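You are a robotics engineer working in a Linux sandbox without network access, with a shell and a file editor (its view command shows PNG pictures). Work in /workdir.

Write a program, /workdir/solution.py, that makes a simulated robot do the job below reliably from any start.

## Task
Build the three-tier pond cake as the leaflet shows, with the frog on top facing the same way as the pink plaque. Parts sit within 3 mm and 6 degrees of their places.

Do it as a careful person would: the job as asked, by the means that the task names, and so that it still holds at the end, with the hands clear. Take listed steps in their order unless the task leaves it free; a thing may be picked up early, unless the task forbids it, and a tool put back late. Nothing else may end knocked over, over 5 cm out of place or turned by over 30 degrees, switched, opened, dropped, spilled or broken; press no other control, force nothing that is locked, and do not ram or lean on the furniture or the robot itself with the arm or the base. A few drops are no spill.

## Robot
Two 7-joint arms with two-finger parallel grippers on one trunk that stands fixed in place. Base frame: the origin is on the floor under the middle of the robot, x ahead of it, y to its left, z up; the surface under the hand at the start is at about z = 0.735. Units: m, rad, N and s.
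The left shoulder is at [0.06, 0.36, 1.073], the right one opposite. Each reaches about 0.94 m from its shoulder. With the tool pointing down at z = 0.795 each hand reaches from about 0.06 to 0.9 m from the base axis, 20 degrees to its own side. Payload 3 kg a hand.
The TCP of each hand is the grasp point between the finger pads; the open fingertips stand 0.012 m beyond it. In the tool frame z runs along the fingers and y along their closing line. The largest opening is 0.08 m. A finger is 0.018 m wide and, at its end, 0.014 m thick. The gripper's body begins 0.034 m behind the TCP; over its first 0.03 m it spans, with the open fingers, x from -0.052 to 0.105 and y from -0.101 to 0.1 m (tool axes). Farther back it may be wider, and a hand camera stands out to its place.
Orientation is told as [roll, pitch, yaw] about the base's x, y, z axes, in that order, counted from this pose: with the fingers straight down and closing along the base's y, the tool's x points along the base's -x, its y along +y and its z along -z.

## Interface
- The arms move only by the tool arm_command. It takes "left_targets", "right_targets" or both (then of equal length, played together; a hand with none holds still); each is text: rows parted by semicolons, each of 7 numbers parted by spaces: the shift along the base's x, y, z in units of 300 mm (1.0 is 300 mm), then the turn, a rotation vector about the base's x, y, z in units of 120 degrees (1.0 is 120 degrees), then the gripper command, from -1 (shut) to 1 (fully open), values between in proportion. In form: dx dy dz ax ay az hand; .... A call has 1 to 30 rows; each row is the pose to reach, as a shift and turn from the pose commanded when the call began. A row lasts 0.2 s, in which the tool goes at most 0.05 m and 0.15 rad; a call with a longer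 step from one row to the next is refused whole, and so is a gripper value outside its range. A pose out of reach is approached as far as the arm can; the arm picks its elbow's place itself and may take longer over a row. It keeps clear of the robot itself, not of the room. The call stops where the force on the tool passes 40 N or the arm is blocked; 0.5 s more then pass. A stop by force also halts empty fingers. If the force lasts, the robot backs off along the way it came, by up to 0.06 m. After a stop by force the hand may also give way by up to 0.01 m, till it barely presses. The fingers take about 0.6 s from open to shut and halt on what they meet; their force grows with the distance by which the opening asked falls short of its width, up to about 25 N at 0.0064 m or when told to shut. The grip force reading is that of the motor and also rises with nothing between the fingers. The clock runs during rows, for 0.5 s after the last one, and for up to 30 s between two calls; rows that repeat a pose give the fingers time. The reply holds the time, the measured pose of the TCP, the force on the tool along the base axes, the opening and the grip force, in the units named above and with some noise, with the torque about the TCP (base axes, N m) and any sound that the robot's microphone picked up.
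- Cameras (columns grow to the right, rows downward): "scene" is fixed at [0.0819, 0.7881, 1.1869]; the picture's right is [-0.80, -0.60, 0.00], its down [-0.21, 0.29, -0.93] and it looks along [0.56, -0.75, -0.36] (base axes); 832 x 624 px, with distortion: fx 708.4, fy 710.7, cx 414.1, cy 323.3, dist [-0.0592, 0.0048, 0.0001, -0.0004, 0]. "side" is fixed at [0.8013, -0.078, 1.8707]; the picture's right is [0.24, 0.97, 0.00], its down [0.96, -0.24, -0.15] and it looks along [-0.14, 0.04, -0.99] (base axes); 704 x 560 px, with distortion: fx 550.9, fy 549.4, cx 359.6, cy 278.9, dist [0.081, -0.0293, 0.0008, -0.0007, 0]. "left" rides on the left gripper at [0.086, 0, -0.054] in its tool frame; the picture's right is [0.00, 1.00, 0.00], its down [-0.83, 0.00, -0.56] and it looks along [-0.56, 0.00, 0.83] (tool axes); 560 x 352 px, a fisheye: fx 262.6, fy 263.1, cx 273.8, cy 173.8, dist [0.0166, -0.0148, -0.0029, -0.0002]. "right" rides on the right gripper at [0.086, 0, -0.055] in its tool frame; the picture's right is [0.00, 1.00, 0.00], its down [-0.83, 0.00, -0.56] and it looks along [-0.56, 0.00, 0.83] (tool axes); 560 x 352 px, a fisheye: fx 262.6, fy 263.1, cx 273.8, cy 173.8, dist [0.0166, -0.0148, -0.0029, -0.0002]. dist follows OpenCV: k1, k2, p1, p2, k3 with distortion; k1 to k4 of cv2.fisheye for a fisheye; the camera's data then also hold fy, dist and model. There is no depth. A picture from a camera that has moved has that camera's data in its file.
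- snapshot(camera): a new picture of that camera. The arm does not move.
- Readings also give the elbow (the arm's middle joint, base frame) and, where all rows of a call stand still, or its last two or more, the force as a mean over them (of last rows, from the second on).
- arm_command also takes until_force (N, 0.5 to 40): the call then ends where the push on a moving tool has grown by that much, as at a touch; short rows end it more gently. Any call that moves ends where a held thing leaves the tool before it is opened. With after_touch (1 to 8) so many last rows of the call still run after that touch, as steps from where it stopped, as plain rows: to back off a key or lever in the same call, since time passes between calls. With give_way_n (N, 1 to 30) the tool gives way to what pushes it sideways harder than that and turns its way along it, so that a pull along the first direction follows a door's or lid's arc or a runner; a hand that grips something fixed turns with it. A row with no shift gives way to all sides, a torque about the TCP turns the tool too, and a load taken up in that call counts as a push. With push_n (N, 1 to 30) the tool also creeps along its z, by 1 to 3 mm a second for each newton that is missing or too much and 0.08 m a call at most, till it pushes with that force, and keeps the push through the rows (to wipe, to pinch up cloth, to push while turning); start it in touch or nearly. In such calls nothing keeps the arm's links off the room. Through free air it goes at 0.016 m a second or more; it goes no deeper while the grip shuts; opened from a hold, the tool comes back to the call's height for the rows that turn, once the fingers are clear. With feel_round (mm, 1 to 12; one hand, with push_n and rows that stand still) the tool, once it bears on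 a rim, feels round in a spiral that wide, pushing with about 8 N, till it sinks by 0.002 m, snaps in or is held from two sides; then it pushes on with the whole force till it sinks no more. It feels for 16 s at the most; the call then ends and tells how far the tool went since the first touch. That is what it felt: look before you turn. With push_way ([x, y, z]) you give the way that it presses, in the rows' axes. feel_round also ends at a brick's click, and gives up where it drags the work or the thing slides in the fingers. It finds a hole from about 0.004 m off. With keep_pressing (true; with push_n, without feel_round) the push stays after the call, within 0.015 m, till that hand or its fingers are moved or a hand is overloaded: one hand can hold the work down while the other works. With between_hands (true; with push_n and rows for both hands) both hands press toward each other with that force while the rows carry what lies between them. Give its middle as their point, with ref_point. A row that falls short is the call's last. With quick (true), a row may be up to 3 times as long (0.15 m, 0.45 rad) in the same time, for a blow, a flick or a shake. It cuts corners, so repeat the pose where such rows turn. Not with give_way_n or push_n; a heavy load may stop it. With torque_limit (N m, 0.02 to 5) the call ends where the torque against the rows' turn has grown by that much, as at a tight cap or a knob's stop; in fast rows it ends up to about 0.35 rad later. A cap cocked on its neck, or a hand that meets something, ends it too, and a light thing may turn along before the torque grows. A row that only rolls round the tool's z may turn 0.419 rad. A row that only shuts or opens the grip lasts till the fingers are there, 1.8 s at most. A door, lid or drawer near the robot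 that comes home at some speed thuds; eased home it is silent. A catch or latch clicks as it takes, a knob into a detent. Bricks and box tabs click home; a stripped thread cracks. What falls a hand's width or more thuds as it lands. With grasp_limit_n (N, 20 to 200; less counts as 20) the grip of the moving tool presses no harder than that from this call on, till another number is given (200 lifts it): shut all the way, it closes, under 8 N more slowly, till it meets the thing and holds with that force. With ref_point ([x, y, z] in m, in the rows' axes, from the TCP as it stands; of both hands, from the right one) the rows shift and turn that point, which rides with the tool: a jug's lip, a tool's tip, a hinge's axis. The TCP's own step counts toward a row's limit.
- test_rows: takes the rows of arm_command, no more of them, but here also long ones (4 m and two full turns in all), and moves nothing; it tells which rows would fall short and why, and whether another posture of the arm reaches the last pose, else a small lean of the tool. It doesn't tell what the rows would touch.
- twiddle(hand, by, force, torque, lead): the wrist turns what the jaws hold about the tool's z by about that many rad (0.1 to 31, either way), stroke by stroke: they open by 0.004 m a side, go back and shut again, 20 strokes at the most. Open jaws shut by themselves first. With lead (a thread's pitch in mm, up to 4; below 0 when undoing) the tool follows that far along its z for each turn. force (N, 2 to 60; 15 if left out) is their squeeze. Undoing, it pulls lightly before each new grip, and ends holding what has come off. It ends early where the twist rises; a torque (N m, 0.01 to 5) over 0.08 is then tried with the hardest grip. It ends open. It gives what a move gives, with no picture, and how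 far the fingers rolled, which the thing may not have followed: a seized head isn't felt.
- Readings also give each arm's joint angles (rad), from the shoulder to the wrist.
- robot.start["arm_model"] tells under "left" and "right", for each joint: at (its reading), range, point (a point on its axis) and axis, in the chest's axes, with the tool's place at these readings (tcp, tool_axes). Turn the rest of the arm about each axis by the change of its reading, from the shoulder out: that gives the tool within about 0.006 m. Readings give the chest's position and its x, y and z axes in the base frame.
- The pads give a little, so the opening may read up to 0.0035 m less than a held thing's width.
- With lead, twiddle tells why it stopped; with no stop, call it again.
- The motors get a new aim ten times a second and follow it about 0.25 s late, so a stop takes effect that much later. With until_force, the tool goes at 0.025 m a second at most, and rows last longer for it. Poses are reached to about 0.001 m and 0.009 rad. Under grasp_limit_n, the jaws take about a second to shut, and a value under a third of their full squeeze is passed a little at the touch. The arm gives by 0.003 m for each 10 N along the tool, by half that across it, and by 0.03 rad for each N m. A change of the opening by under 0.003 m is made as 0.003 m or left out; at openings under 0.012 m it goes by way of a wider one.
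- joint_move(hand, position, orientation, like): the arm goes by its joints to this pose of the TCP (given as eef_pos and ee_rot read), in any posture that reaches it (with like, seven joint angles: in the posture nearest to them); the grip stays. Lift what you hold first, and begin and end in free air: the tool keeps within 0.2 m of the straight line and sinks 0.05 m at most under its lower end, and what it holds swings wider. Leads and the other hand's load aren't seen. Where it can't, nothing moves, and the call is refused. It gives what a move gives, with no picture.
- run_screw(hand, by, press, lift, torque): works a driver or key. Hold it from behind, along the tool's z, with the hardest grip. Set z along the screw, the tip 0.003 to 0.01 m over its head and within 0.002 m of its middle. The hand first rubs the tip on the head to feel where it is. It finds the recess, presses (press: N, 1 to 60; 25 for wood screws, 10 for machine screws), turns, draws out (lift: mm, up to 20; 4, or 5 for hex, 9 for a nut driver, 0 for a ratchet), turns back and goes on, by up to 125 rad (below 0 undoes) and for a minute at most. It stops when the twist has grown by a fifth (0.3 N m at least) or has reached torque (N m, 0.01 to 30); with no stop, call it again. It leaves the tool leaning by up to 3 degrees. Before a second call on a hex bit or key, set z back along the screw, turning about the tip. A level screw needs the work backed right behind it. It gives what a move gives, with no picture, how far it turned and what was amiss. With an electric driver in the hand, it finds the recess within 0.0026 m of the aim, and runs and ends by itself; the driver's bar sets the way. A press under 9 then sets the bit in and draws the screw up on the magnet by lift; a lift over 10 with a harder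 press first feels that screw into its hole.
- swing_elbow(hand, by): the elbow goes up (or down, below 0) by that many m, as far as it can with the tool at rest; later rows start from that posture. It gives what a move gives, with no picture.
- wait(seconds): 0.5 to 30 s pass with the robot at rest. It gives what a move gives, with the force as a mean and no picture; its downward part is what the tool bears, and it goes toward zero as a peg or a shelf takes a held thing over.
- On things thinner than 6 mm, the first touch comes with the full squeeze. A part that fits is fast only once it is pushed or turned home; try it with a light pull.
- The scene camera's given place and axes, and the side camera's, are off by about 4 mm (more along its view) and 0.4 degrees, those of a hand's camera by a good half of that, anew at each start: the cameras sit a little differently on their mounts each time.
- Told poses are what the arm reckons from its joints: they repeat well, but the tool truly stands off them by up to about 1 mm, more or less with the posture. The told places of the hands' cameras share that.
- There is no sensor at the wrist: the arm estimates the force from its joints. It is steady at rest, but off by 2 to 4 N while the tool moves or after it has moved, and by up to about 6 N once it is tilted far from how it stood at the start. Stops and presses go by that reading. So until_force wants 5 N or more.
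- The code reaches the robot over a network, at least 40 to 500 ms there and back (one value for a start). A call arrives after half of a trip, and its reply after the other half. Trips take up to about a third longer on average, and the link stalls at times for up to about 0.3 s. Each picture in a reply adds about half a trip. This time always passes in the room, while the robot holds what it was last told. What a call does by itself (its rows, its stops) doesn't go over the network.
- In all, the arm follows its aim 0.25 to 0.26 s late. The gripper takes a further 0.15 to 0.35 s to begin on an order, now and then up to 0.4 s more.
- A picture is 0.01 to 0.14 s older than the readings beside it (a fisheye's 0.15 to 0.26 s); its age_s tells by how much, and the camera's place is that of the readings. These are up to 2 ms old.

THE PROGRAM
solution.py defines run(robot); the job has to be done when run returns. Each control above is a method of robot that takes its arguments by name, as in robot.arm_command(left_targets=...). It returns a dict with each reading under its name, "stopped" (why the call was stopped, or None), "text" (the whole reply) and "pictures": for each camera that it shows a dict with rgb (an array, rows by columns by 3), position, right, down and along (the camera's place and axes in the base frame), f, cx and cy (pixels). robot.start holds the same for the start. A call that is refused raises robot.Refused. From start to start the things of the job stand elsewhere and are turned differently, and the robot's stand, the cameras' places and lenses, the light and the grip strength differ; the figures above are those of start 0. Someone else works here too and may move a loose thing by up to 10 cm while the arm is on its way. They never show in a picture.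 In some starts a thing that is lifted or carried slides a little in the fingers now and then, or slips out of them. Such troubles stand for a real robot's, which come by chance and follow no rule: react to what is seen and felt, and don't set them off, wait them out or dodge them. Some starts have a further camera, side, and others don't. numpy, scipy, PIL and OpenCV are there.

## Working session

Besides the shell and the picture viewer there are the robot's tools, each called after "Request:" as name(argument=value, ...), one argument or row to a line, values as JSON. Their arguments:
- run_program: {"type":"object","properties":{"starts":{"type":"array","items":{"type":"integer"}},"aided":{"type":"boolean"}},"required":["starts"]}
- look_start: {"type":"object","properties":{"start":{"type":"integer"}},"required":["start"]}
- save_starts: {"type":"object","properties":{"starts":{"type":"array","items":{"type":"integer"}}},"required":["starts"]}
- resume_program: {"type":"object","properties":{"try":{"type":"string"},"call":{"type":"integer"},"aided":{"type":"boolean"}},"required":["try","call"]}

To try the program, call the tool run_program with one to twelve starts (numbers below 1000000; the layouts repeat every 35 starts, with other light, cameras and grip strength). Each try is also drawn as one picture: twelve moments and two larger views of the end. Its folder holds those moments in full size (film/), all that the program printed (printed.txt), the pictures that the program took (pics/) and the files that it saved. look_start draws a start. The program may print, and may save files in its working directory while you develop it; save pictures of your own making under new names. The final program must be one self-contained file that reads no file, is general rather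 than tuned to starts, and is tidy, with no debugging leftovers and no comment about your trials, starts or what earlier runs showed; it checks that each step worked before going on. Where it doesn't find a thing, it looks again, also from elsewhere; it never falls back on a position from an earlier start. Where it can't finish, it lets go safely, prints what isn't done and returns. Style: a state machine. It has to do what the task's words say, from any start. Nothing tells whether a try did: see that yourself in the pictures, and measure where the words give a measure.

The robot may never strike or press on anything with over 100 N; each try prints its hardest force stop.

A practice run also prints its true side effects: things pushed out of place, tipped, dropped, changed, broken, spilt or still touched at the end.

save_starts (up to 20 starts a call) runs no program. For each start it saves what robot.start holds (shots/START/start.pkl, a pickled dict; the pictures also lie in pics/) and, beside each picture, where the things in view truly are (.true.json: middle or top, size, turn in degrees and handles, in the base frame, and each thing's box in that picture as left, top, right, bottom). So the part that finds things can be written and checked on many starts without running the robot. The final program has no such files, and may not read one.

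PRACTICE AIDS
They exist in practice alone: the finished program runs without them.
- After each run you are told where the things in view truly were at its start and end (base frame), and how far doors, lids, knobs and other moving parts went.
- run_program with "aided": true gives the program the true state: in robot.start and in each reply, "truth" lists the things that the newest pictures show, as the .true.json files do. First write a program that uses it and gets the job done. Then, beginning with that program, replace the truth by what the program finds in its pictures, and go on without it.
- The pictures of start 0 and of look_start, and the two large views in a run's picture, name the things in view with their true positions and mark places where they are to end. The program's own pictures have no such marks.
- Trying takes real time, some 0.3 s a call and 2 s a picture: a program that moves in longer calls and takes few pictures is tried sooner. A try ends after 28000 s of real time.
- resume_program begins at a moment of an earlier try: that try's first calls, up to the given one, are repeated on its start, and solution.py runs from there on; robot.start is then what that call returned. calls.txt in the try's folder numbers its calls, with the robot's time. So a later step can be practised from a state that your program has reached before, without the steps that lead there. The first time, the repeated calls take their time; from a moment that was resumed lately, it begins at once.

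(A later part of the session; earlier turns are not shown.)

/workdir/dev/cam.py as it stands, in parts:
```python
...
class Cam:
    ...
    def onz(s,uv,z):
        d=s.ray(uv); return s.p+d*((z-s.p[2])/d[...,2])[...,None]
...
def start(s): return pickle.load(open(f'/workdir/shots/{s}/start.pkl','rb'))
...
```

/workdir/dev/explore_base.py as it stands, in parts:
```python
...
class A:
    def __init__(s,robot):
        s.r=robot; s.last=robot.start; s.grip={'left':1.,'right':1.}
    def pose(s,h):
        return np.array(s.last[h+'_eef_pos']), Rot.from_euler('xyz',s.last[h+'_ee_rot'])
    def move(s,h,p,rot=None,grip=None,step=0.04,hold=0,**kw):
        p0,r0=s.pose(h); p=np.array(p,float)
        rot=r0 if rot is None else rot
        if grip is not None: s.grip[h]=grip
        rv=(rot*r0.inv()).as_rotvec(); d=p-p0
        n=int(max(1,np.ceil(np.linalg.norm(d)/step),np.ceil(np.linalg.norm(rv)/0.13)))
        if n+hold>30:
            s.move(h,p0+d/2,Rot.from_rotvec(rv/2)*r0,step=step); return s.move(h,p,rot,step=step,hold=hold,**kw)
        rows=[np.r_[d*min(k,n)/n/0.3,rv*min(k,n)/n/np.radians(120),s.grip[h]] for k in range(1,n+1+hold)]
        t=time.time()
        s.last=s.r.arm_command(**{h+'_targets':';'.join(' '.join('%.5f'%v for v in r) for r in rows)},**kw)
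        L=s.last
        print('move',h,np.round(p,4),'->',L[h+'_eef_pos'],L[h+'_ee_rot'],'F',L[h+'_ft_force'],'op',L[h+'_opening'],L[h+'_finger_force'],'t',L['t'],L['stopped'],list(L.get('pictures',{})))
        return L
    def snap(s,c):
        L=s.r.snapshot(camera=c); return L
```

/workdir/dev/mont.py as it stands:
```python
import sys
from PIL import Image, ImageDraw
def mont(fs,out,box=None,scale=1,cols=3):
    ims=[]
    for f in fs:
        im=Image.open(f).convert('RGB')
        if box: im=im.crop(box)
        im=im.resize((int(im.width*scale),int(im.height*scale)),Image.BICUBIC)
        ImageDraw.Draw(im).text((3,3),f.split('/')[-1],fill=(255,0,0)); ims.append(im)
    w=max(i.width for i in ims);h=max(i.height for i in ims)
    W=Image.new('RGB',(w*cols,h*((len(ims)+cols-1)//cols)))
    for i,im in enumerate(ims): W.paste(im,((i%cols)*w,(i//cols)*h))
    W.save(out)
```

View /workdir/pics/hand.png

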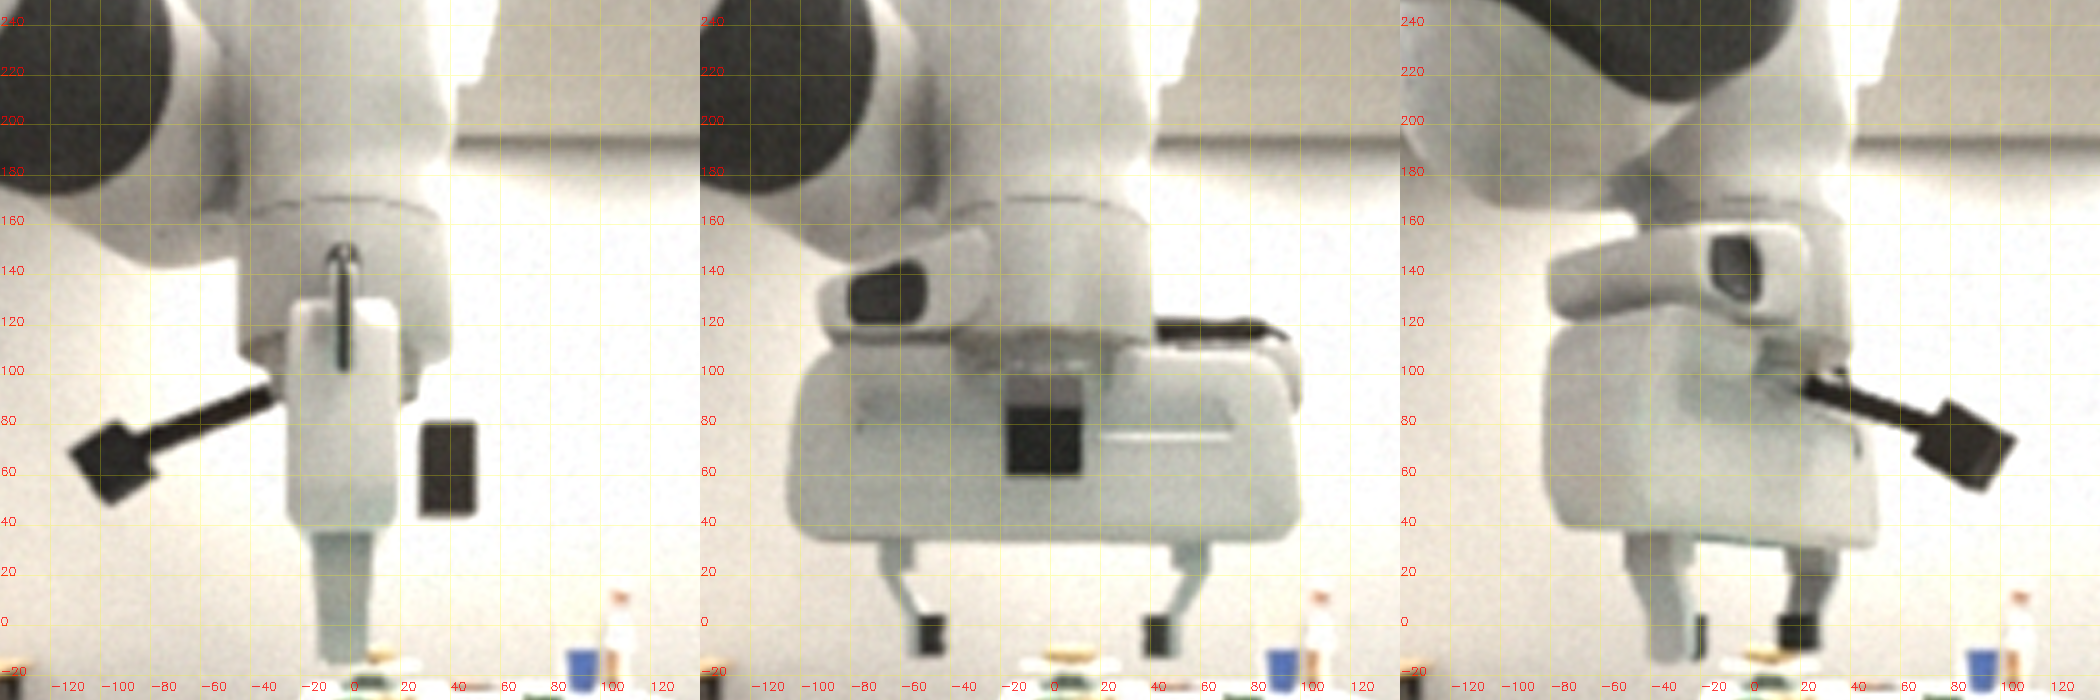

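View /workdir/pics/m1.png

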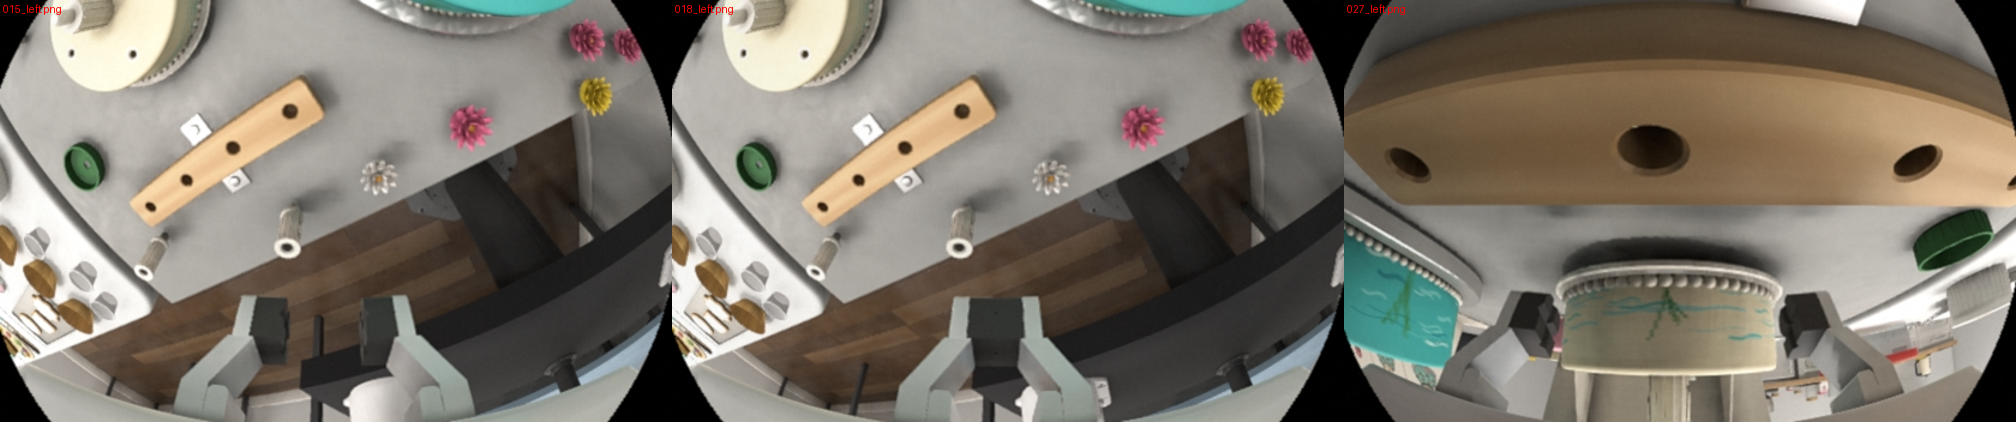

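```bash
cd /workdir; cat >> dev/explore_base.py <<'E'
    def settle(s,h,p,rot,n=2):
        for i in range(n):
            p0,r0=s.pose(h)
            if np.linalg.norm(p0-p)<0.00025 and (rot*r0.inv()).magnitude()<0.004: break
            s.move(h,p,rot)
    def rel(s,h,d,grip=None,n=1,hold=0,**kw):
        if grip is not None: s.grip[h]=grip
        rows=[np.r_[np.array(d)*min(k,n)/n/0.3,0,0,0,s.grip[h]] for k in range(1,n+1+hold)]
        s.last=L=s.r.arm_command(**{h+'_targets':';'.join(' '.join('%.5f'%v for v in r) for r in rows)},**kw)
        print('  rel',np.round(d,4),'->',L[h+'_eef_pos'],'F',L[h+'_ft_force'],'op',L[h+'_opening'],L[h+'_finger_force'],L['stopped'],{k:v for k,v in L.items() if not k.startswith(('left','right','chest')) and k not in('text','pictures','stopped','truth')})
        return L
Z=lambda y:Rot.from_euler('z',y,degrees=True)
Y=lambda y:Rot.from_euler('y',y,degrees=True)
G=lambda w:w/0.04-1
E
cat dev/explore_base.py > solution.py; cat >> solution.py <<'E'
def run(robot):
    a=A(robot)
    def job(h,src,hz,dst,w,off=(0,0),yaw=0,yaw2=0,zt=0.807,pin=0.015):
        print('=== job',src,dst,off)
        p=np.array([*src,hz]); r=Z(yaw)
        a.move(h,[*a.pose(h)[0][:2],0.93]); a.move(h,[*src,0.93],r,grip=G(w)); a.move(h,p+[0,0,0.04],r); a.settle(h,p+[0,0,0.04],r)
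        a.move(h,p,r,step=0.015); a.settle(h,p,r)
        a.rel(h,[0,0,0],grip=-1); a.rel(h,[0,0,0],hold=2); a.snap(h)
        a.rel(h,[0,0,0.02],n=4); a.move(h,[*src,0.93],r)
        r=Z(yaw2); q=np.array([dst[0]+off[0],dst[1]+off[1],zt+hz-0.735+0.003])
        a.move(h,[*q[:2],0.93],r); a.move(h,q,r); a.settle(h,q,r); a.snap(h)
        for k in range(10): 
            L=a.rel(h,[0,0,-0.002],hold=1)
            if L[h+'_ft_force'][2]>12: break
        a.snap(h)
        a.rel(h,[0,0,0],grip=G(w)); a.snap(h); a.rel(h,[0,0,0.06],n=4); a.snap(h)
    job('left',(0.497,0.27),0.778,(0.655,0.05),0.045)
    job('left',(0.541,0.418),0.778,(0.715,0.05),0.045,off=(0.002,0))
    a.move('left',[0.5,0.35,0.95])
    c=np.array([0.685,0.02]); hole=lambda d:c+0.088*np.array([-np.cos(np.radians(d)),-np.sin(np.radians(d))])
    job('right',(0.528,-0.259),0.760,hole(50),0.055)
    job('right',(0.511,-0.097),0.765,hole(0),0.055,off=(0.0015,0),yaw=0)
E
```

```text
(no output)
```

Request:
run_program(
  starts=[0],
)

```text
start 0: the program ran to its end; ended at 141 s after 127 calls; force stops 0; side effects: none; picture: runs/006_start0/film.png
truly, at the start (base frame, m): large show cake middle [0.685, 0.02, 0.771], turned -90.0 degrees; cake pillar middle [0.826, 0.407, 0.765], turned 55.0 degrees; cake pillar middle [0.91, 0.291, 0.765], turned 166.0 degrees; cake pillar middle [0.497, 0.27, 0.765], turned 54.0 degrees; cake pillar middle [0.541, 0.418, 0.765], turned 71.0 degrees; middle cake tier middle [0.726, 0.274, 0.787], turned -89.0 degrees; small cake tier middle [0.875, 0.168, 0.76], turned 46.0 degrees; lily pad middle [0.66, 0.436, 0.742], turned -27.0 degrees; sugar frog middle [0.54, -0.346, 0.754], turned -70.0 degrees; white sugar lily middle [0.822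, -0.387, 0.753], turned -168.0 degrees; pink sugar lily middle [0.505, 0.1, 0.755], turned -91.0 degrees; yellow sugar lily middle [0.478, -0.034, 0.755], turned 38.0 degrees; white sugar lily middle [0.675, -0.135, 0.753], turned 15.0 degrees; yellow sugar lily middle [0.528, -0.259, 0.755], turned 44.0 degrees; white sugar lily middle [0.501, 0.183, 0.753], turned 33.0 degrees; pink sugar lily middle [0.511, -0.097, 0.755], turned -45.0 degrees
truly, at the end (base frame, m): large show cake middle [0.685, 0.02, 0.771], turned -90.0 degrees; cake pillar middle [0.826, 0.407, 0.765], turned 55.0 degrees; cake pillar middle [0.91, 0.291, 0.765], turned 166.0 degrees; cake pillar middle [0.655, 0.05, 0.821], turned 54.0 degrees; cake pillar middle [0.716, 0.05, 0.821], turned 71.0 degrees; middle cake tier middle [0.726, 0.274, 0.787], turned -89.0 degrees; small cake tier middle [0.875, 0.168, 0.76], turned 46.0 degrees; lily pad middle [0.66, 0.436, 0.742], turned -27.0 degrees; sugar frog middle [0.54, -0.346, 0.754], turned -70.0 degrees; white sugar lily middle [0.822, -0.387, 0.753], turned -168.0 degrees; pink sugar lily middle [0.505, 0.1, 0.755], turned -91.0 degrees; yellow sugar lily middle [0.478, -0.034, 0.755], turned 38.0 degrees; white sugar lily middle [0.675, -0.135, 0.753], turned 15.0 degrees; yellow sugar lily middle [0.628, -0.048, 0.811], turned 43.0 degrees; white sugar lily middle [0.501, 0.183, 0.753], turned 33.0 degrees; pink sugar lily middle [0.6, 0.021, 0.827], turned -44.0 degrees
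11 -0.097  0.805] -> [0.511, -0.0972, 0.8054] [0.003, -0.002, 0.007] F [-0.2, 1.0, 0.9] op 0.0549 0.2 t 115.8 None []
move right [ 0.511 -0.097  0.805] -> [0.5114, -0.0969, 0.8049] [0.003, -0.003, -0.002] F [-0.2, 0.6, 0.5] op 0.0549 0.1 t 116.8 None []
move right [ 0.511 -0.097  0.805] -> [0.5111, -0.096, 0.8053] [-0.002, 0.003, -0.002] F [-0.1, 0.3, 0.5] op 0.0549 0.0 t 117.6 None []
move right [ 0.511 -0.097  0.765] -> [0.5111, -0.0974, 0.7646] [-0.003, 0.005, -0.002] F [-0.3, -1.3, 1.7] op 0.0549 0.0 t 118.9 None []
move right [ 0.511 -0.097  0.765] -> [0.5106, -0.097, 0.7647] [0.003, -0.004, 0.007] F [-0.1, -0.6, 0.7] op 0.0549 0.1 t 119.8 None []
move right [ 0.511 -0.097  0.765] -> [0.5106, -0.0971, 0.7647] [0.003, -0.003, -0.002] F [0.0, -1.2, 0.3] op 0.0549 0.1 t 120.7 None []
  rel [0 0 0] -> [0.5105, -0.0971, 0.7646] F [0.0, -0.3, 0.4] op 0.0259 24.4 None {'t': 122.4}
  rel [0 0 0] -> [0.5106, -0.0971, 0.7646] F [0.0, -0.3, 0.4] op 0.0259 24.7 None {'t': 123.7}
  rel [0.   0.   0.02] -> [0.5105, -0.0971, 0.7855] F [-0.4, -0.5, -1.8] op 0.0259 25.4 None {'t': 125.5}
move right [ 0.511 -0.097  0.93 ] -> [0.5111, -0.0978, 0.9292] [0.0, -0.002, -0.003] F [0.0, 1.1, -1.7] op 0.0259 25.6 t 127.0 None []
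move right [0.5985 0.02   0.93  ] -> [0.5991, 0.0205, 0.9299] [0.0, -0.002, -0.003] F [-0.5, -0.2, -0.7] op 0.0259 25.0 t 128.5 None []
move right [0.5985 0.02   0.84  ] -> [0.598, 0.0203, 0.8412] [0.002, -0.003, 0.005] F [0.0, -0.3, 0.8] op 0.0259 25.6 t 129.8 None []
move right [0.5985 0.02   0.84  ] -> [0.5979, 0.0198, 0.8393] [0.0, 0.0, -0.003] F [0.5, 0.3, 0.9] op 0.0259 25.6 t 130.6 None []
move right [0.5985 0.02   0.84  ] -> [0.599, 0.0207, 0.8404] [0.0, 0.0, -0.003] F [0.1, 0.2, -0.4] op 0.0259 25.4 t 131.5 None []
  rel [ 0.     0.    -0.002] -> [0.5995, 0.0196, 0.8382] F [0.7, 1.1, 0.7] op 0.0259 25.0 None {'t': 132.9}
  rel [ 0.     0.    -0.002] -> [0.5995, 0.0197, 0.8365] F [1.0, 0.3, 1.9] op 0.0259 25.4 None {'t': 134.0}
  rel [ 0.     0.    -0.002] -> [0.5997, 0.0198, 0.8365] F [0.2, -0.4, 5.4] op 0.0259 25.4 None {'t': 135.1}
  rel [ 0.     0.    -0.002] -> [0.6003, 0.0201, 0.8366] F [-1.1, -1.3, 8.9] op 0.0259 25.1 None {'t': 136.1}
  rel [ 0.     0.    -0.002] -> [0.6004, 0.0202, 0.8366] F [-1.0, -1.3, 12.2] op 0.0259 24.6 None {'t': 137.2}
  rel [0 0 0] -> [0.6003, 0.0202, 0.8366] F [0.4, -0.1, 1.1] op 0.0549 0.0 None {'t': 139.2}
  rel [0.   0.   0.06] -> [0.5993, 0.0202, 0.8898] F [-1.0, 0.8, -1.1] op 0.0549 0.0 None {'t': 141.0}
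```

```bash
cd /workdir; grep -v "0.93 *\] ->" runs/006_start0/printed.txt | head -95 | cut -c1-150 | sed 's/None//; s/move //' 
```

```text
=== job (0.497, 0.27) (0.655, 0.05) (0, 0)
left [0.497 0.27  0.818] -> [0.4978, 0.2699, 0.8183] [0.0, 0.002, -0.002] F [0.2, 0.1, 1.2] op 0.0451 0.1 t 4.2  []
left [0.497 0.27  0.818] -> [0.4969, 0.2701, 0.8182] [0.0, 0.0, 0.007] F [1.0, -0.1, 0.6] op 0.0451 0.1 t 5.1  []
left [0.497 0.27  0.818] -> [0.4968, 0.2702, 0.8181] [0.0, 0.0, -0.002] F [1.1, 0.0, 0.6] op 0.0451 0.0 t 6.0  []
left [0.497 0.27  0.778] -> [0.4973, 0.2697, 0.7782] [0.0, 0.002, -0.002] F [-0.1, -0.5, 1.2] op 0.0451 0.1 t 7.3  []
left [0.497 0.27  0.778] -> [0.4972, 0.2699, 0.778] [0.0, 0.0, -0.002] F [-0.1, -0.5, 1.0] op 0.0451 0.1 t 8.2  []
  rel [0 0 0] -> [0.4972, 0.2699, 0.778] F [-0.1, -0.5, 1.0] op 0.0189 24.7  {'t': 10.0}
  rel [0 0 0] -> [0.4972, 0.2699, 0.778] F [-0.1, -0.5, 1.0] op 0.0189 24.9  {'t': 11.3}
  rel [0.   0.   0.02] -> [0.4971, 0.2701, 0.7972] F [-0.4, 0.5, -1.0] op 0.0189 25.0  {'t': 13.0}
left [0.655 0.05  0.853] -> [0.6553, 0.0501, 0.8533] [-0.001, -0.002, 0.005] F [0.0, 0.2, 0.9] op 0.0189 24.5 t 17.6  []
left [0.655 0.05  0.853] -> [0.6546, 0.0506, 0.8523] [-0.001, 0.0, 0.005] F [0.4, -0.3, 0.4] op 0.0189 25.2 t 18.5  []
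left [0.655 0.05  0.853] -> [0.655, 0.0496, 0.8522] [-0.002, 0.0, -0.004] F [0.2, 0.2, 0.5] op 0.0189 24.6 t 19.4  []
  rel [ 0.     0.    -0.002] -> [0.6553, 0.0497, 0.8508] F [0.4, 0.5, 0.7] op 0.0189 24.9  {'t': 20.8}
  rel [ 0.     0.    -0.002] -> [0.655, 0.0494, 0.8488] F [0.0, 0.3, 1.2] op 0.0189 25.3  {'t': 21.8}
  rel [ 0.     0.    -0.002] -> [0.6549, 0.0497, 0.8471] F [-0.8, 1.6, 2.4] op 0.0189 24.8  {'t': 22.9}
  rel [ 0.     0.    -0.002] -> [0.6546, 0.0497, 0.8444] F [-0.2, 0.9, 1.4] op 0.0189 24.9  {'t': 24.0}
  rel [ 0.     0.    -0.002] -> [0.6546, 0.0497, 0.8424] F [-0.2, 0.8, 1.1] op 0.0189 24.6  {'t': 25.1}
  rel [ 0.     0.    -0.002] -> [0.6547, 0.0499, 0.8402] F [-0.3, 0.9, 1.0] op 0.0189 25.2  {'t': 26.2}
  rel [ 0.     0.    -0.002] -> [0.6546, 0.0499, 0.8385] F [-0.5, 0.8, 1.0] op 0.0189 25.4  {'t': 27.4}
  rel [ 0.     0.    -0.002] -> [0.6548, 0.0499, 0.8369] F [-0.7, 0.9, 1.0] op 0.0189 25.0  {'t': 28.5}
  rel [ 0.     0.    -0.002] -> [0.6545, 0.0499, 0.8349] F [-0.5, 0.8, 1.1] op 0.0189 24.9  {'t': 29.6}
  rel [ 0.     0.    -0.002] -> [0.6549, 0.0499, 0.8338] F [-1.3, 1.1, 4.1] op 0.0189 24.7  {'t': 30.6}
  rel [0 0 0] -> [0.6547, 0.0497, 0.8328] F [-0.3, 0.6, 1.4] op 0.0448 0.1  {'t': 32.2}
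  rel [0.   0.   0.06] -> [0.6543, 0.0499, 0.892] F [0.0, 0.0, -0.7] op 0.0448 0.0  {'t': 34.1}
=== job (0.541, 0.418) (0.715, 0.05) (0.002, 0)
left [0.541 0.418 0.818] -> [0.5418, 0.4183, 0.819] [-0.002, 0.005, 0.007] F [-0.2, 0.6, 1.8] op 0.0448 0.0 t 40.0  []
left [0.541 0.418 0.818] -> [0.5403, 0.4186, 0.8175] [0.003, -0.002, -0.001] F [0.4, 0.3, 1.2] op 0.0448 0.1 t 41.7  []
left [0.541 0.418 0.818] -> [0.5407, 0.4179, 0.8176] [0.003, -0.002, -0.001] F [0.4, 0.7, 1.3] op 0.0448 0.0 t 42.6  []
left [0.541 0.418 0.778] -> [0.5413, 0.4178, 0.7789] [-0.002, 0.004, -0.002] F [0.1, 0.1, 1.5] op 0.0448 0.1 t 43.9  []
left [0.541 0.418 0.778] -> [0.541, 0.4183, 0.7772] [-0.002, 0.004, -0.002] F [0.3, 0.2, 1.5] op 0.0448 0.1 t 44.7  []
left [0.541 0.418 0.778] -> [0.5409, 0.4182, 0.7784] [0.003, -0.003, -0.003] F [0.2, 0.3, 1.0] op 0.0448 0.0 t 45.6  []
  rel [0 0 0] -> [0.5409, 0.4183, 0.7783] F [0.4, 0.4, 1.1] op 0.0185 25.2  {'t': 47.4}
  rel [0 0 0] -> [0.5409, 0.4183, 0.7783] F [0.5, 0.4, 1.1] op 0.0185 24.8  {'t': 48.7}
  rel [0.   0.   0.02] -> [0.5407, 0.4183, 0.798] F [-0.8, 0.7, -0.5] op 0.0185 25.7  {'t': 50.4}
left [0.717 0.05  0.853] -> [0.7165, 0.0493, 0.8525] [0.005, -0.002, 0.005] F [0.5, 0.2, 1.5] op 0.0185 25.0 t 55.9  []
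left [0.717 0.05  0.853] -> [0.7173, 0.0503, 0.853] [0.0, 0.007, -0.002] F [0.2, -0.2, 1.1] op 0.0185 24.6 t 56.9  []
left [0.717 0.05  0.853] -> [0.7172, 0.0504, 0.8535] [-0.007, 0.002, -0.002] F [0.2, -0.2, 0.8] op 0.0185 25.6 t 57.8  []
  rel [ 0.     0.    -0.002] -> [0.7171, 0.0501, 0.8506] F [-0.1, 0.0, 1.5] op 0.0185 25.0  {'t': 59.1}
  rel [ 0.     0.    -0.002] -> [0.7171, 0.05, 0.8494] F [0.2, 0.0, 1.9] op 0.0185 24.7  {'t': 60.2}
  rel [ 0.     0.    -0.002] -> [0.7168, 0.0502, 0.8476] F [-1.1, 0.6, 3.7] op 0.0185 25.0  {'t': 61.3}
  rel [ 0.     0.    -0.002] -> [0.7165, 0.05, 0.8446] F [-2.3, 2.1, 2.1] op 0.0185 25.1  {'t': 62.4}
  rel [ 0.     0.    -0.002] -> [0.7163, 0.0501, 0.8434] F [-2.7, 2.3, 2.8] op 0.0185 24.5  {'t': 63.6}
  rel [ 0.     0.    -0.002] -> [0.7164, 0.0501, 0.8415] F [-2.5, 2.4, 2.7] op 0.0185 24.8  {'t': 64.7}
  rel [ 0.     0.    -0.002] -> [0.7164, 0.0502, 0.8395] F [-2.9, 2.5, 3.0] op 0.0185 25.0  {'t': 65.8}
  rel [ 0.     0.    -0.002] -> [0.7165, 0.0501, 0.8373] F [-2.5, 2.4, 3.2] op 0.0185 24.8  {'t': 66.9}
  rel [ 0.     0.    -0.002] -> [0.7164, 0.05, 0.835] F [-2.7, 2.8, 3.0] op 0.0185 25.2  {'t': 68.0}
  rel [ 0.     0.    -0.002] -> [0.7163, 0.0501, 0.8342] F [-1.5, 1.6, 5.1] op 0.0185 24.7  {'t': 69.1}
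  rel [0 0 0] -> [0.7168, 0.0493, 0.8331] F [0.0, 0.7, 2.0] op 0.0444 0.1  {'t': 70.7}
  rel [0.   0.   0.06] -> [0.7165, 0.0498, 0.8928] F [0.1, 0.5, 0.5] op 0.0444 0.0  {'t': 72.5}
left [0.5  0.35 0.95] -> [0.4997, 0.3499, 0.9504] [-0.009, -0.002, -0.004] F [1.5, -0.8, 0.6] op 0.0444 0.1 t 75.4  []
=== job (0.528, -0.259) [ 0.62843469 -0.04741191] (0, 0)
right [ 0.528 -0.259  0.8  ] -> [0.5273, -0.2598, 0.7996] [0.003, -0.004, 0.0] F [-0.7, 0.6, 0.1] op 0.0549 0.0 t 80.0  []
right [ 0.528 -0.259  0.8  ] -> [0.5285, -0.2591, 0.8] [0.0, 0.002, 0.0] F [-0.6, 0.6, -0.7] op 0.0549 0.2 t 81.0  []
right [ 0.528 -0.259  0.8  ] -> [0.5285, -0.259, 0.7999] [0.0, 0.002, 0.0] F [-0.7, 0.6, -0.7] op 0.0549 0.0 t 81.8  []
right [ 0.528 -0.259  0.76 ] -> [0.5276, -0.2588, 0.7603] [0.0, 0.002, 0.0] F [-0.8, 0.5, 0.6] op 0.0549 0.1 t 83.1  []
right [ 0.528 -0.259  0.76 ] -> [0.5277, -0.2596, 0.7597] [-0.002, -0.009, 0.0] F [-0.9, 1.6, 1.5] op 0.0549 0.0 t 84.0  []
right [ 0.528 -0.259  0.76 ] -> [0.5272, -0.2583, 0.7602] [0.0, 0.004, 0.0] F [-1.2, 0.2, -0.6] op 0.0549 0.1 t 84.9  []
  rel [0 0 0] -> [0.5274, -0.2585, 0.7602] F [-1.1, 0.2, -0.6] op 0.0259 24.6  {'t': 86.4}
  rel [0 0 0] -> [0.5274, -0.2585, 0.7602] F [-1.0, 0.2, -0.5] op 0.0259 25.0  {'t': 87.7}
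  rel [0.   0.   0.02] -> [0.5284, -0.2585, 0.7799] F [-0.5, 0.3, -1.3] op 0.0259 24.6  {'t': 89.5}
right [ 0.6284 -0.0474  0.835 ] -> [0.6282, -0.0483, 0.836] [-0.002, 0.002, 0.002] F [0.8, -0.2, -0.3] op 0.0259 24.9 t 94.1  []
right [ 0.6284 -0.0474  0.835 ] -> [0.6285, -0.0469, 0.8339] [-0.002, 0.003, 0.0] F [1.8, 0.2, 0.6] op 0.0259 25.3 t 95.0  []
right [ 0.6284 -0.0474  0.835 ] -> [0.6291, -0.048, 0.8352] [0.004, -0.003, -0.009] F [1.2, 0.1, -0.4] op 0.0259 25.5 t 95.9  []
  rel [ 0.     0.    -0.002] -> [0.629, -0.0478, 0.834] F [0.6, 0.6, -0.5] op 0.0259 25.2  {'t': 97.3}
  rel [ 0.     0.    -0.002] -> [0.629, -0.0478, 0.8319] F [0.2, 0.2, 0.8] op 0.0259 25.2  {'t': 98.3}
  rel [ 0.     0.    -0.002] -> [0.6291, -0.0478, 0.8311] F [-0.4, -0.7, 3.5] op 0.0259 24.6  {'t': 99.4}
  rel [ 0.     0.    -0.002] -> [0.6281, -0.0487, 0.829] F [-2.3, -1.2, 6.6] op 0.0259 25.4  {'t': 100.5}
  rel [ 0.     0.    -0.002] -> [0.6277, -0.0484, 0.8256] F [-0.9, -1.2, 2.5] op 0.0259 25.0  {'t': 101.7}
  rel [ 0.     0.    -0.002] -> [0.6277, -0.0485, 0.8237] F [-1.3, -1.8, 3.0] op 0.0259 25.5  {'t': 102.8}
  rel [ 0.     0.    -0.002] -> [0.6281, -0.0486, 0.821] F [-1.2, -0.9, 1.7] op 0.0259 25.4  {'t': 103.8}
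  rel [ 0.     0.    -0.002] -> [0.6279, -0.0486, 0.8193] F [-1.8, -1.1, 2.0] op 0.0259 25.3  {'t': 104.9}
  rel [ 0.     0.    -0.002] -> [0.6279, -0.0486, 0.8191] F [-3.0, -1.8, 5.3] op 0.0259 25.4  {'t': 106.0}
  rel [ 0.     0.    -0.002] -> [0.6279, -0.0486, 0.8191] F [-4.8, -2.8, 9.6] op 0.0259 25.0  {'t': 107.1}
  rel [0 0 0] -> [0.6278, -0.0486, 0.8192] F [0.3, 0.3, 2.0] op 0.0549 0.1  {'t': 109.3}
  rel [0.   0.   0.06] -> [0.6287, -0.0478, 0.8756] F [-1.5, 0.4, -0.8] op 0.0549 0.1  {'t': 111.0}
=== job (0.511, -0.097) [0.597 0.02 ] (0.0015, 0)
right [ 0.511 -0.097  0.805] -> [0.511, -0.0972, 0.8054] [0.003, -0.002, 0.007] F [-0.2, 1.0, 0.9] op 0.0549 0.2 t 115.8  []
right [ 0.511 -0.097  0.805] -> [0.5114, -0.0969, 0.8049] [0.003, -0.003, -0.002] F [-0.2, 0.6, 0.5] op 0.0549 0.1 t 116.8  []
right [ 0.511 -0.097  0.805] -> [0.5111, -0.096, 0.8053] [-0.002, 0.003, -0.002] F [-0.1, 0.3, 0.5] op 0.0549 0.0 t 117.6  []
right [ 0.511 -0.097  0.765] -> [0.5111, -0.0974, 0.7646] [-0.003, 0.005, -0.002] F [-0.3, -1.3, 1.7] op 0.0549 0.0 t 118.9  []
right [ 0.511 -0.097  0.765] -> [0.5106, -0.097, 0.7647] [0.003, -0.004, 0.007] F [-0.1, -0.6, 0.7] op 0.0549 0.1 t 119.8  []
right [ 0.511 -0.097  0.765] -> [0.5106, -0.0971, 0.7647] [0.003, -0.003, -0.002] F [0.0, -1.2, 0.3] op 0.0549 0.1 t 120.7  []
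  rel [0 0 0] -> [0.5105, -0.0971, 0.7646] F [0.0, -0.3, 0.4] op 0.0259 24.4  {'t': 122.4}
  rel [0 0 0] -> [0.5106, -0.0971, 0.7646] F [0.0, -0.3, 0.4] op 0.0259 24.7  {'t': 123.7}
  rel [0.   0.   0.02] -> [0.5105, -0.0971, 0.7855] F [-0.4, -0.5, -1.8] op 0.0259 25.4  {'t': 125.5}
right [0.5985 0.02   0.84  ] -> [0.598, 0.0203, 0.8412] [0.002, -0.003, 0.005] F [0.0, -0.3, 0.8] op 0.0259 25.6 t 129.8  []
right [0.5985 0.02   0.84  ] -> [0.5979, 0.0198, 0.8393] [0.0, 0.0, -0.003] F [0.5, 0.3, 0.9] op 0.0259 25.6 t 130.6  []
right [0.5985 0.02   0.84  ] -> [0.599, 0.0207, 0.8404] [0.0, 0.0, -0.003] F [0.1, 0.2, -0.4] op 0.0259 25.4 t 131.5  []
  rel [ 0.     0.    -0.002] -> [0.5995, 0.0196, 0.8382] F [0.7, 1.1, 0.7] op 0.0259 25.0  {'t': 132.9}
  rel [ 0.     0.    -0.002] -> [0.5995, 0.0197, 0.8365] F [1.0, 0.3, 1.9] op 0.0259 25.4  {'t': 134.0}
  rel [ 0.     0.    -0.002] -> [0.5997, 0.0198, 0.8365] F [0.2, -0.4, 5.4] op 0.0259 25.4  {'t': 135.1}
  rel [ 0.     0.    -0.002] -> [0.6003, 0.0201, 0.8366] F [-1.1, -1.3, 8.9] op 0.0259 25.1  {'t': 136.1}
  rel [ 0.     0.    -0.002] -> [0.6004, 0.0202, 0.8366] F [-1.0, -1.3, 12.2] op 0.0259 24.6  {'t': 137.2}
  rel [0 0 0] -> [0.6003, 0.0202, 0.8366] F [0.4, -0.1, 1.1] op 0.0549 0.0  {'t': 139.2}
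  rel [0.   0.   0.06] -> [0.5993, 0.0202, 0.8898] F [-1.0, 0.8, -1.1] op 0.0549 0.0  {'t': 141.0}
```

```bash
cd /workdir; python3 -c "
import sys,glob; sys.path.insert(0,'dev')
from mont import *
fs=sorted(glob.glob('runs/006_start0/pics/*left.png'))[1:]+sorted(glob.glob('runs/006_start0/pics/*right.png'))[1:]
mont(fs,'pics/m1.png',(190,140,360,340),2,5)
"
```

```text
(no output)
```

View /workdir/pics/m1.png

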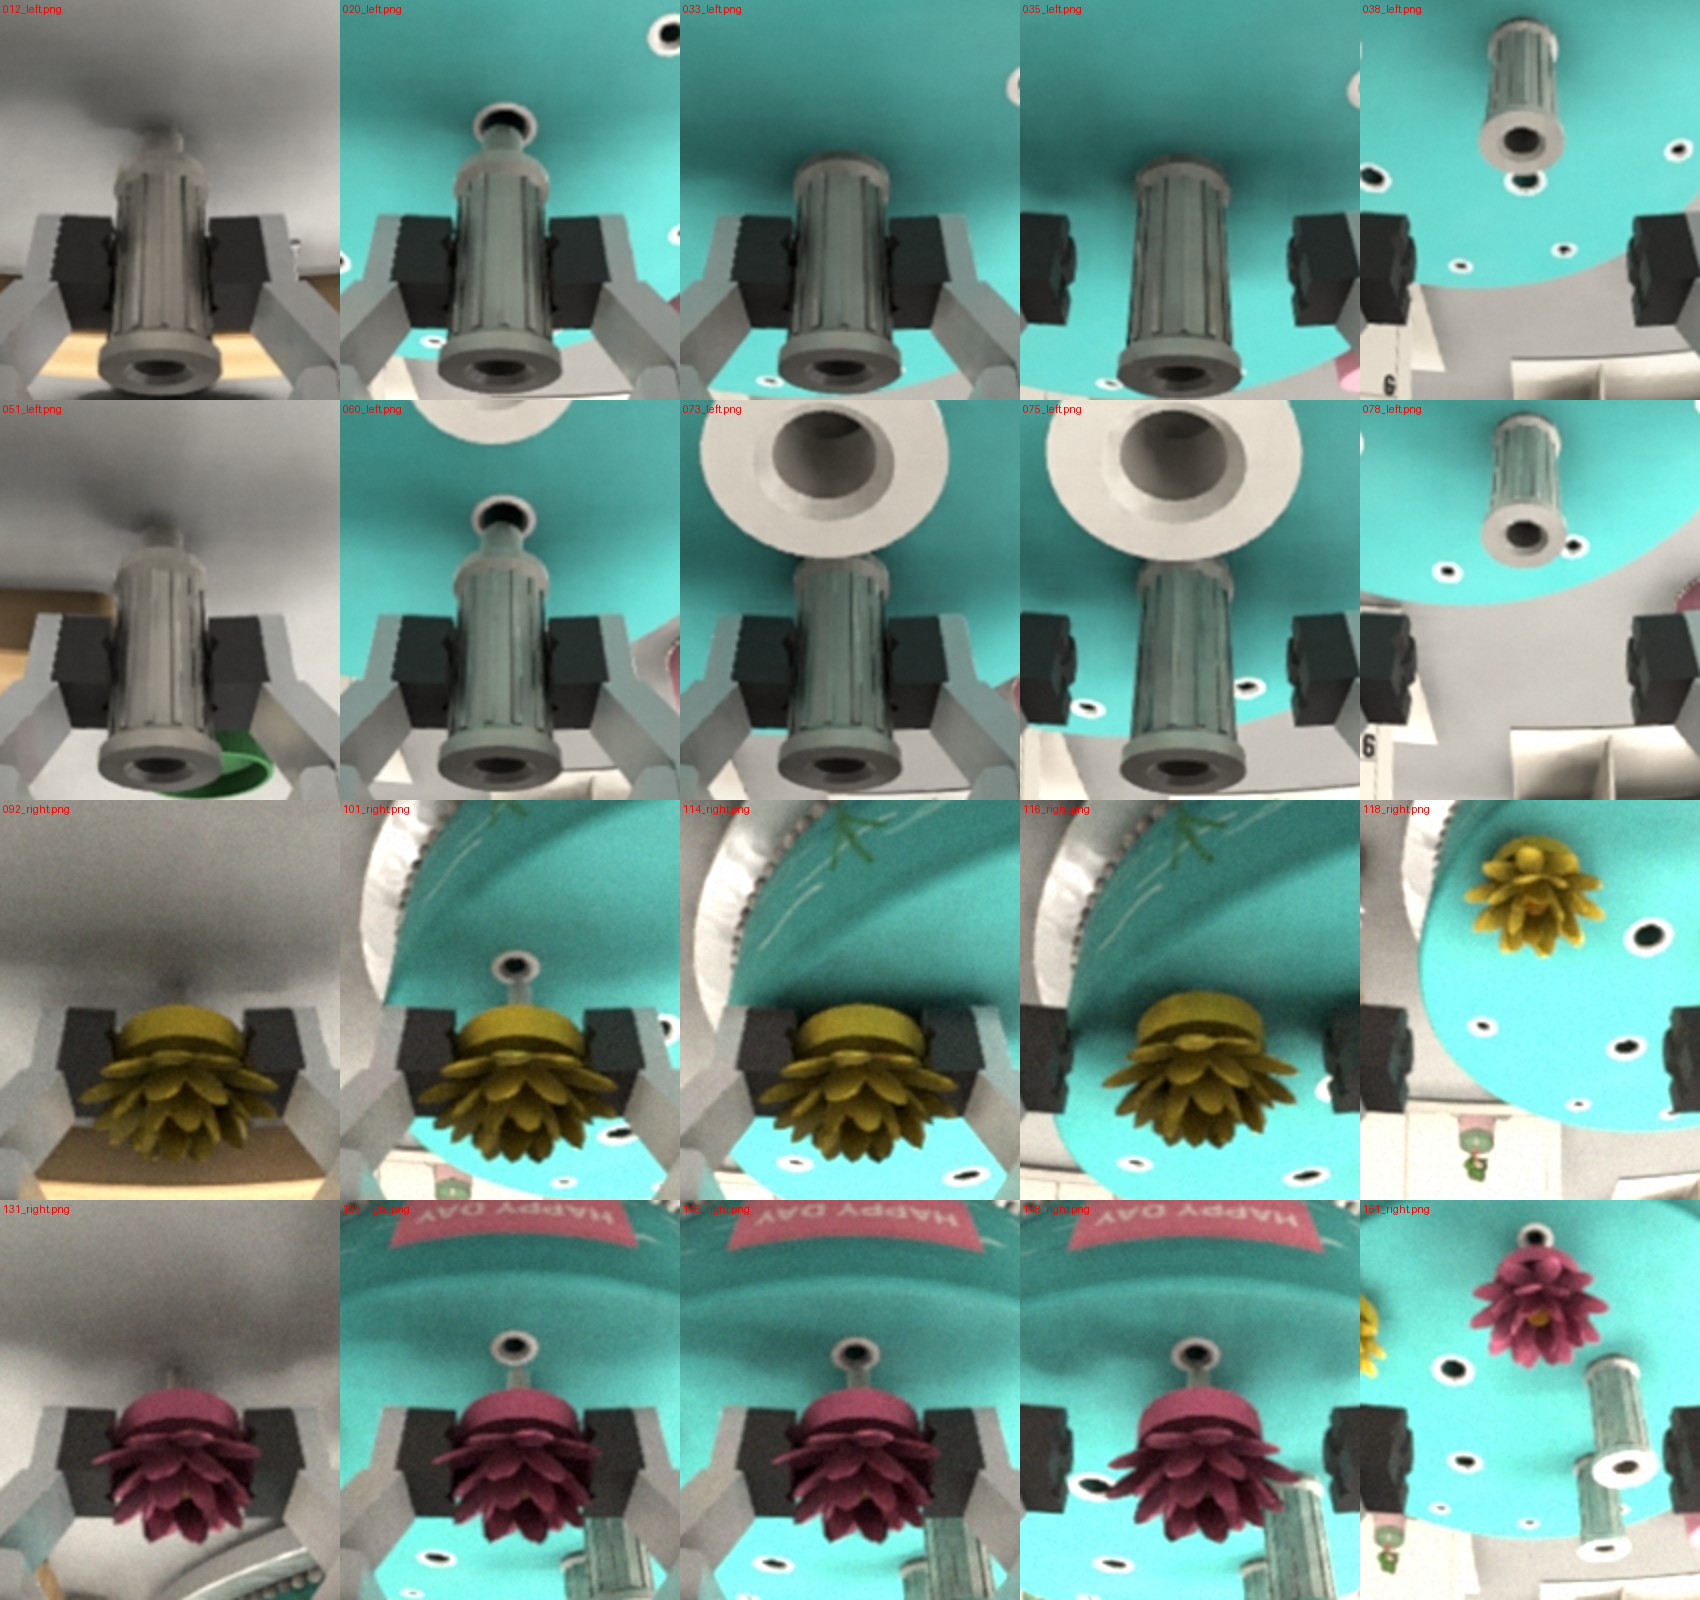

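```bash
cd /workdir; python3 -c "
import sys; sys.path.insert(0,'dev')
from cam import *
st=start(2); b=Cam(st['pictures']['side'])
for u in [(1690-1408,139),(1698-1408,170),(1702-1408,202)]: print(b.onz(np.array(u,float),0.81))
"
sed -i "s/print('move',h/s.verbose and print('move',h/; s/s.r=robot;/s.verbose=False; s.r=robot;/" dev/explore_base.py
cat dev/explore_base.py > solution.py; cat >> solution.py <<'E'
def run(robot):
    a=A(robot)
    T=robot.start['truth']
    def get(n): return [t for t in T if t['name']==n]
    def pick(h,src,hz,w,yaw=0):
        p=np.array([*src,hz]); r=Z(yaw)
        a.move(h,[*a.pose(h)[0][:2],1.0]); a.move(h,[*src,1.0],r,grip=G(w)); a.move(h,p+[0,0,0.04],r); a.snap(h)
        a.move(h,p,r,step=0.015); a.settle(h,p,r,3); a.snap(h)
        a.rel(h,[0,0,0],grip=-1); a.rel(h,[0,0,0],hold=2); a.snap(h)
        a.rel(h,[0,0,0.03],n=4,hold=2); a.move(h,[*src,1.0],r)
    def place(h,dst,z,w,depth,yaw=0,fine=False):
        r=Z(yaw); q=np.array([*dst,z+depth+0.004])
        a.move(h,[*q[:2],1.0],r); a.move(h,q,r); a.settle(h,q,r,4); a.snap(h)
        if fine:
            for k in range(int(depth/0.002)+5): 
                L=a.rel(h,[0,0,-0.002],hold=1)
                if L[h+'_ft_force'][2]>10: break
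        else: a.rel(h,[0,0,-depth-0.007],n=10,until_force=8)
        print('want z',z); a.snap(h)
        a.rel(h,[0,0,0],grip=G(w)); a.snap(h); a.rel(h,[0,0,0.06],n=4); a.snap(h)
    ck=get('large show cake')[0]; c=np.array(ck['centre'][:2]); f=ck['yaw']-90
    at=lambda r,d:c+r*np.array([np.cos(np.radians(f+d)),np.sin(np.radians(f+d))])
    for t,d in zip(get('cake pillar'),(135,45,-135,-45)):
        print('== pillar'); pick('left',t['centre'][:2],0.783,0.04); place('left',at(0.04243,d),0.783-0.75+0.806,0.04,0.015)
    t=get('middle cake tier')[0]; print('== middle')
    pick('left',t['centre'][:2],0.815,0.05,yaw=t['yaw']-90)
    a.move('left',[0.57,0.15,1.0]); a.move('right',[0.57,-0.03,0.93],Z(90)*Y(-66),hold=2); a.snap('right'); a.snap('scene')
    a.move('right',[0.45,-0.3,1.0],Z(0))
    place('left',c,0.815-0.735+0.852-0.010,0.05,0.012,yaw=f+180,fine=True)
    a.snap('scene')
E
```

```text
[ 0.65341292 -0.36002438  0.81      ]
[ 0.64987513 -0.28867647  0.81      ]
[ 0.65484396 -0.21807822  0.81      ]
```

Request:
run_program(
  starts=[2],
  aided=true,
)

```text
start 2: the program ran to its end; ended at 182 s after 151 calls; force stops 0; side effects: none; picture: runs/007_start2/film.png
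truly, at the start (base frame, m): large show cake middle [0.569, 0.025, 0.771], turned -87.0 degrees; cake pillar middle [0.521, 0.382, 0.765], turned 123.0 degrees; cake pillar middle [0.69, 0.277, 0.765], turned -103.0 degrees; cake pillar middle [0.407, 0.308, 0.765], turned -160.0 degrees; cake pillar middle [0.4, 0.242, 0.765], turned -100.0 degrees; middle cake tier middle [0.57, 0.251, 0.787], turned 94.0 degrees; small cake tier middle [0.761, 0.207, 0.76], turned 25.0 degrees; lily pad middle [0.408, 0.398, 0.742], turned 122.0 degrees; sugar frog middle [0.431, -0.348, 0.754], turned 123.0 degrees; white sugar lily middle [0.459, -0.463, 0.753], turned -31.0 degrees; pink sugar lily middle [0.413, -0.287, 0.755], turned 177.0 degrees; yellow sugar lily middle [0.432, -0.166, 0.755], turned 160.0 degrees; white sugar lily middle [0.732, -0.342, 0.753], turned 166.0 degrees; yellow sugar lily middle [0.747, 0.1, 0.755], turned -88.0 degrees; white sugar lily middle [0.476, -0.216, 0.753], turned 26.0 degrees; pink sugar lily middle [0.397, -0.229, 0.755], turned 57.0 degrees
truly, at the end (base frame, m): large show cake middle [0.569, 0.025, 0.771], turned -87.0 degrees; cake pillar middle [0.601, -0.004, 0.821], turned 122.0 degrees; cake pillar middle [0.54, -0.007, 0.821], turned -105.0 degrees; cake pillar middle [0.597, 0.057, 0.821], turned -160.0 degrees; cake pillar middle [0.537, 0.054, 0.821], turned -102.0 degrees; middle cake tier middle [0.568, 0.025, 0.894], turned 93.0 degrees; small cake tier middle [0.761, 0.207, 0.76], turned 25.0 degrees; lily pad middle [0.408, 0.398, 0.742], turned 122.0 degrees; sugar frog middle [0.431, -0.348, 0.754], turned 123.0 degrees; white sugar lily middle [0.459, -0.463, 0.753], turned -31.0 degrees; pink sugar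 lily middle [0.413, -0.287, 0.755], turned 177.0 degrees; yellow sugar lily middle [0.432, -0.166, 0.755], turned 160.0 degrees; white sugar lily middle [0.732, -0.342, 0.753], turned 166.0 degrees; yellow sugar lily middle [0.747, 0.1, 0.755], turned -88.0 degrees; white sugar lily middle [0.476, -0.216, 0.753], turned 26.0 degrees; pink sugar lily middle [0.397, -0.229, 0.755], turned 57.0 degrees
{'t': 111.7}
  rel [0.   0.   0.03] -> [0.3999, 0.242, 0.8124] F [0.2, -2.6, 0.0] op 0.0192 41.8 None {'t': 114.0}
  rel [ 0.     0.    -0.022] -> [0.5372, 0.0544, 0.8387] F [-0.4, -0.3, 0.9] op 0.0192 42.0 stopped in row 10 (left hand): the force on the tool changed by as much as was asked; the commanded pose now lies on the row's line, as far along as the tool got {'t': 126.5, 'stopped in row 10 (left hand)': "the force on the tool changed by as much as was asked; the commanded pose now lies on the row's line, as far along as the tool got"}
want z 0.8390000000000001
  rel [0 0 0] -> [0.5382, 0.0545, 0.8387] F [0.4, -2.2, -0.2] op 0.0402 0.1 None {'t': 128.1}
  rel [0.   0.   0.06] -> [0.538, 0.0538, 0.8989] F [0.5, -0.4, -1.0] op 0.0402 0.0 None {'t': 130.0}
== middle
  rel [0 0 0] -> [0.5705, 0.2507, 0.8147] F [1.7, -2.0, 0.9] op 0.0216 42.5 None {'t': 141.8}
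  rel [0 0 0] -> [0.5705, 0.2507, 0.8147] F [1.7, -2.0, 0.9] op 0.0216 42.5 None {'t': 143.1}
  rel [0.   0.   0.03] -> [0.5697, 0.2512, 0.8445] F [0.9, -1.4, 0.6] op 0.0216 42.0 None {'t': 145.4}
  rel [ 0.     0.    -0.002] -> [0.5689, 0.0254, 0.9363] F [1.1, -0.9, -0.5] op 0.0216 42.0 None {'t': 165.0}
  rel [ 0.     0.    -0.002] -> [0.568, 0.0252, 0.9336] F [2.2, -1.7, -0.2] op 0.0216 41.7 None {'t': 166.1}
  rel [ 0.     0.    -0.002] -> [0.568, 0.0252, 0.9321] F [1.9, -0.6, 0.2] op 0.0216 42.2 None {'t': 167.2}
  rel [ 0.     0.    -0.002] -> [0.5683, 0.0252, 0.9299] F [2.1, -1.9, -0.3] op 0.0216 42.1 None {'t': 168.3}
  rel [ 0.     0.    -0.002] -> [0.5683, 0.0251, 0.9285] F [1.4, -1.9, -1.6] op 0.0216 41.9 None {'t': 169.5}
  rel [ 0.     0.    -0.002] -> [0.5684, 0.025, 0.926] F [1.0, -2.3, -2.2] op 0.0216 42.2 None {'t': 170.7}
  rel [ 0.     0.    -0.002] -> [0.5684, 0.0252, 0.9242] F [0.5, -2.0, -2.2] op 0.0216 42.1 None {'t': 171.8}
  rel [ 0.     0.    -0.002] -> [0.5684, 0.0251, 0.9221] F [1.4, -3.3, -1.9] op 0.0216 42.0 None {'t': 173.0}
  rel [ 0.     0.    -0.002] -> [0.5686, 0.0249, 0.9218] F [0.6, -3.3, 1.7] op 0.0216 41.9 None {'t': 174.1}
  rel [ 0.     0.    -0.002] -> [0.5686, 0.0248, 0.9218] F [-0.1, -3.0, 5.9] op 0.0216 41.5 None {'t': 175.2}
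  rel [ 0.     0.    -0.002] -> [0.5687, 0.0247, 0.9218] F [-1.5, -1.7, 10.1] op 0.0216 42.7 None {'t': 176.4}
want z 0.9219999999999999
  rel [0 0 0] -> [0.5686, 0.0249, 0.9218] F [0.5, -2.8, -0.4] op 0.0496 0.1 None {'t': 178.9}
  rel [0.   0.   0.06] -> [0.5685, 0.0246, 0.9758] F [1.2, -2.1, -0.4] op 0.0496 0.1 None {'t': 180.8}
```

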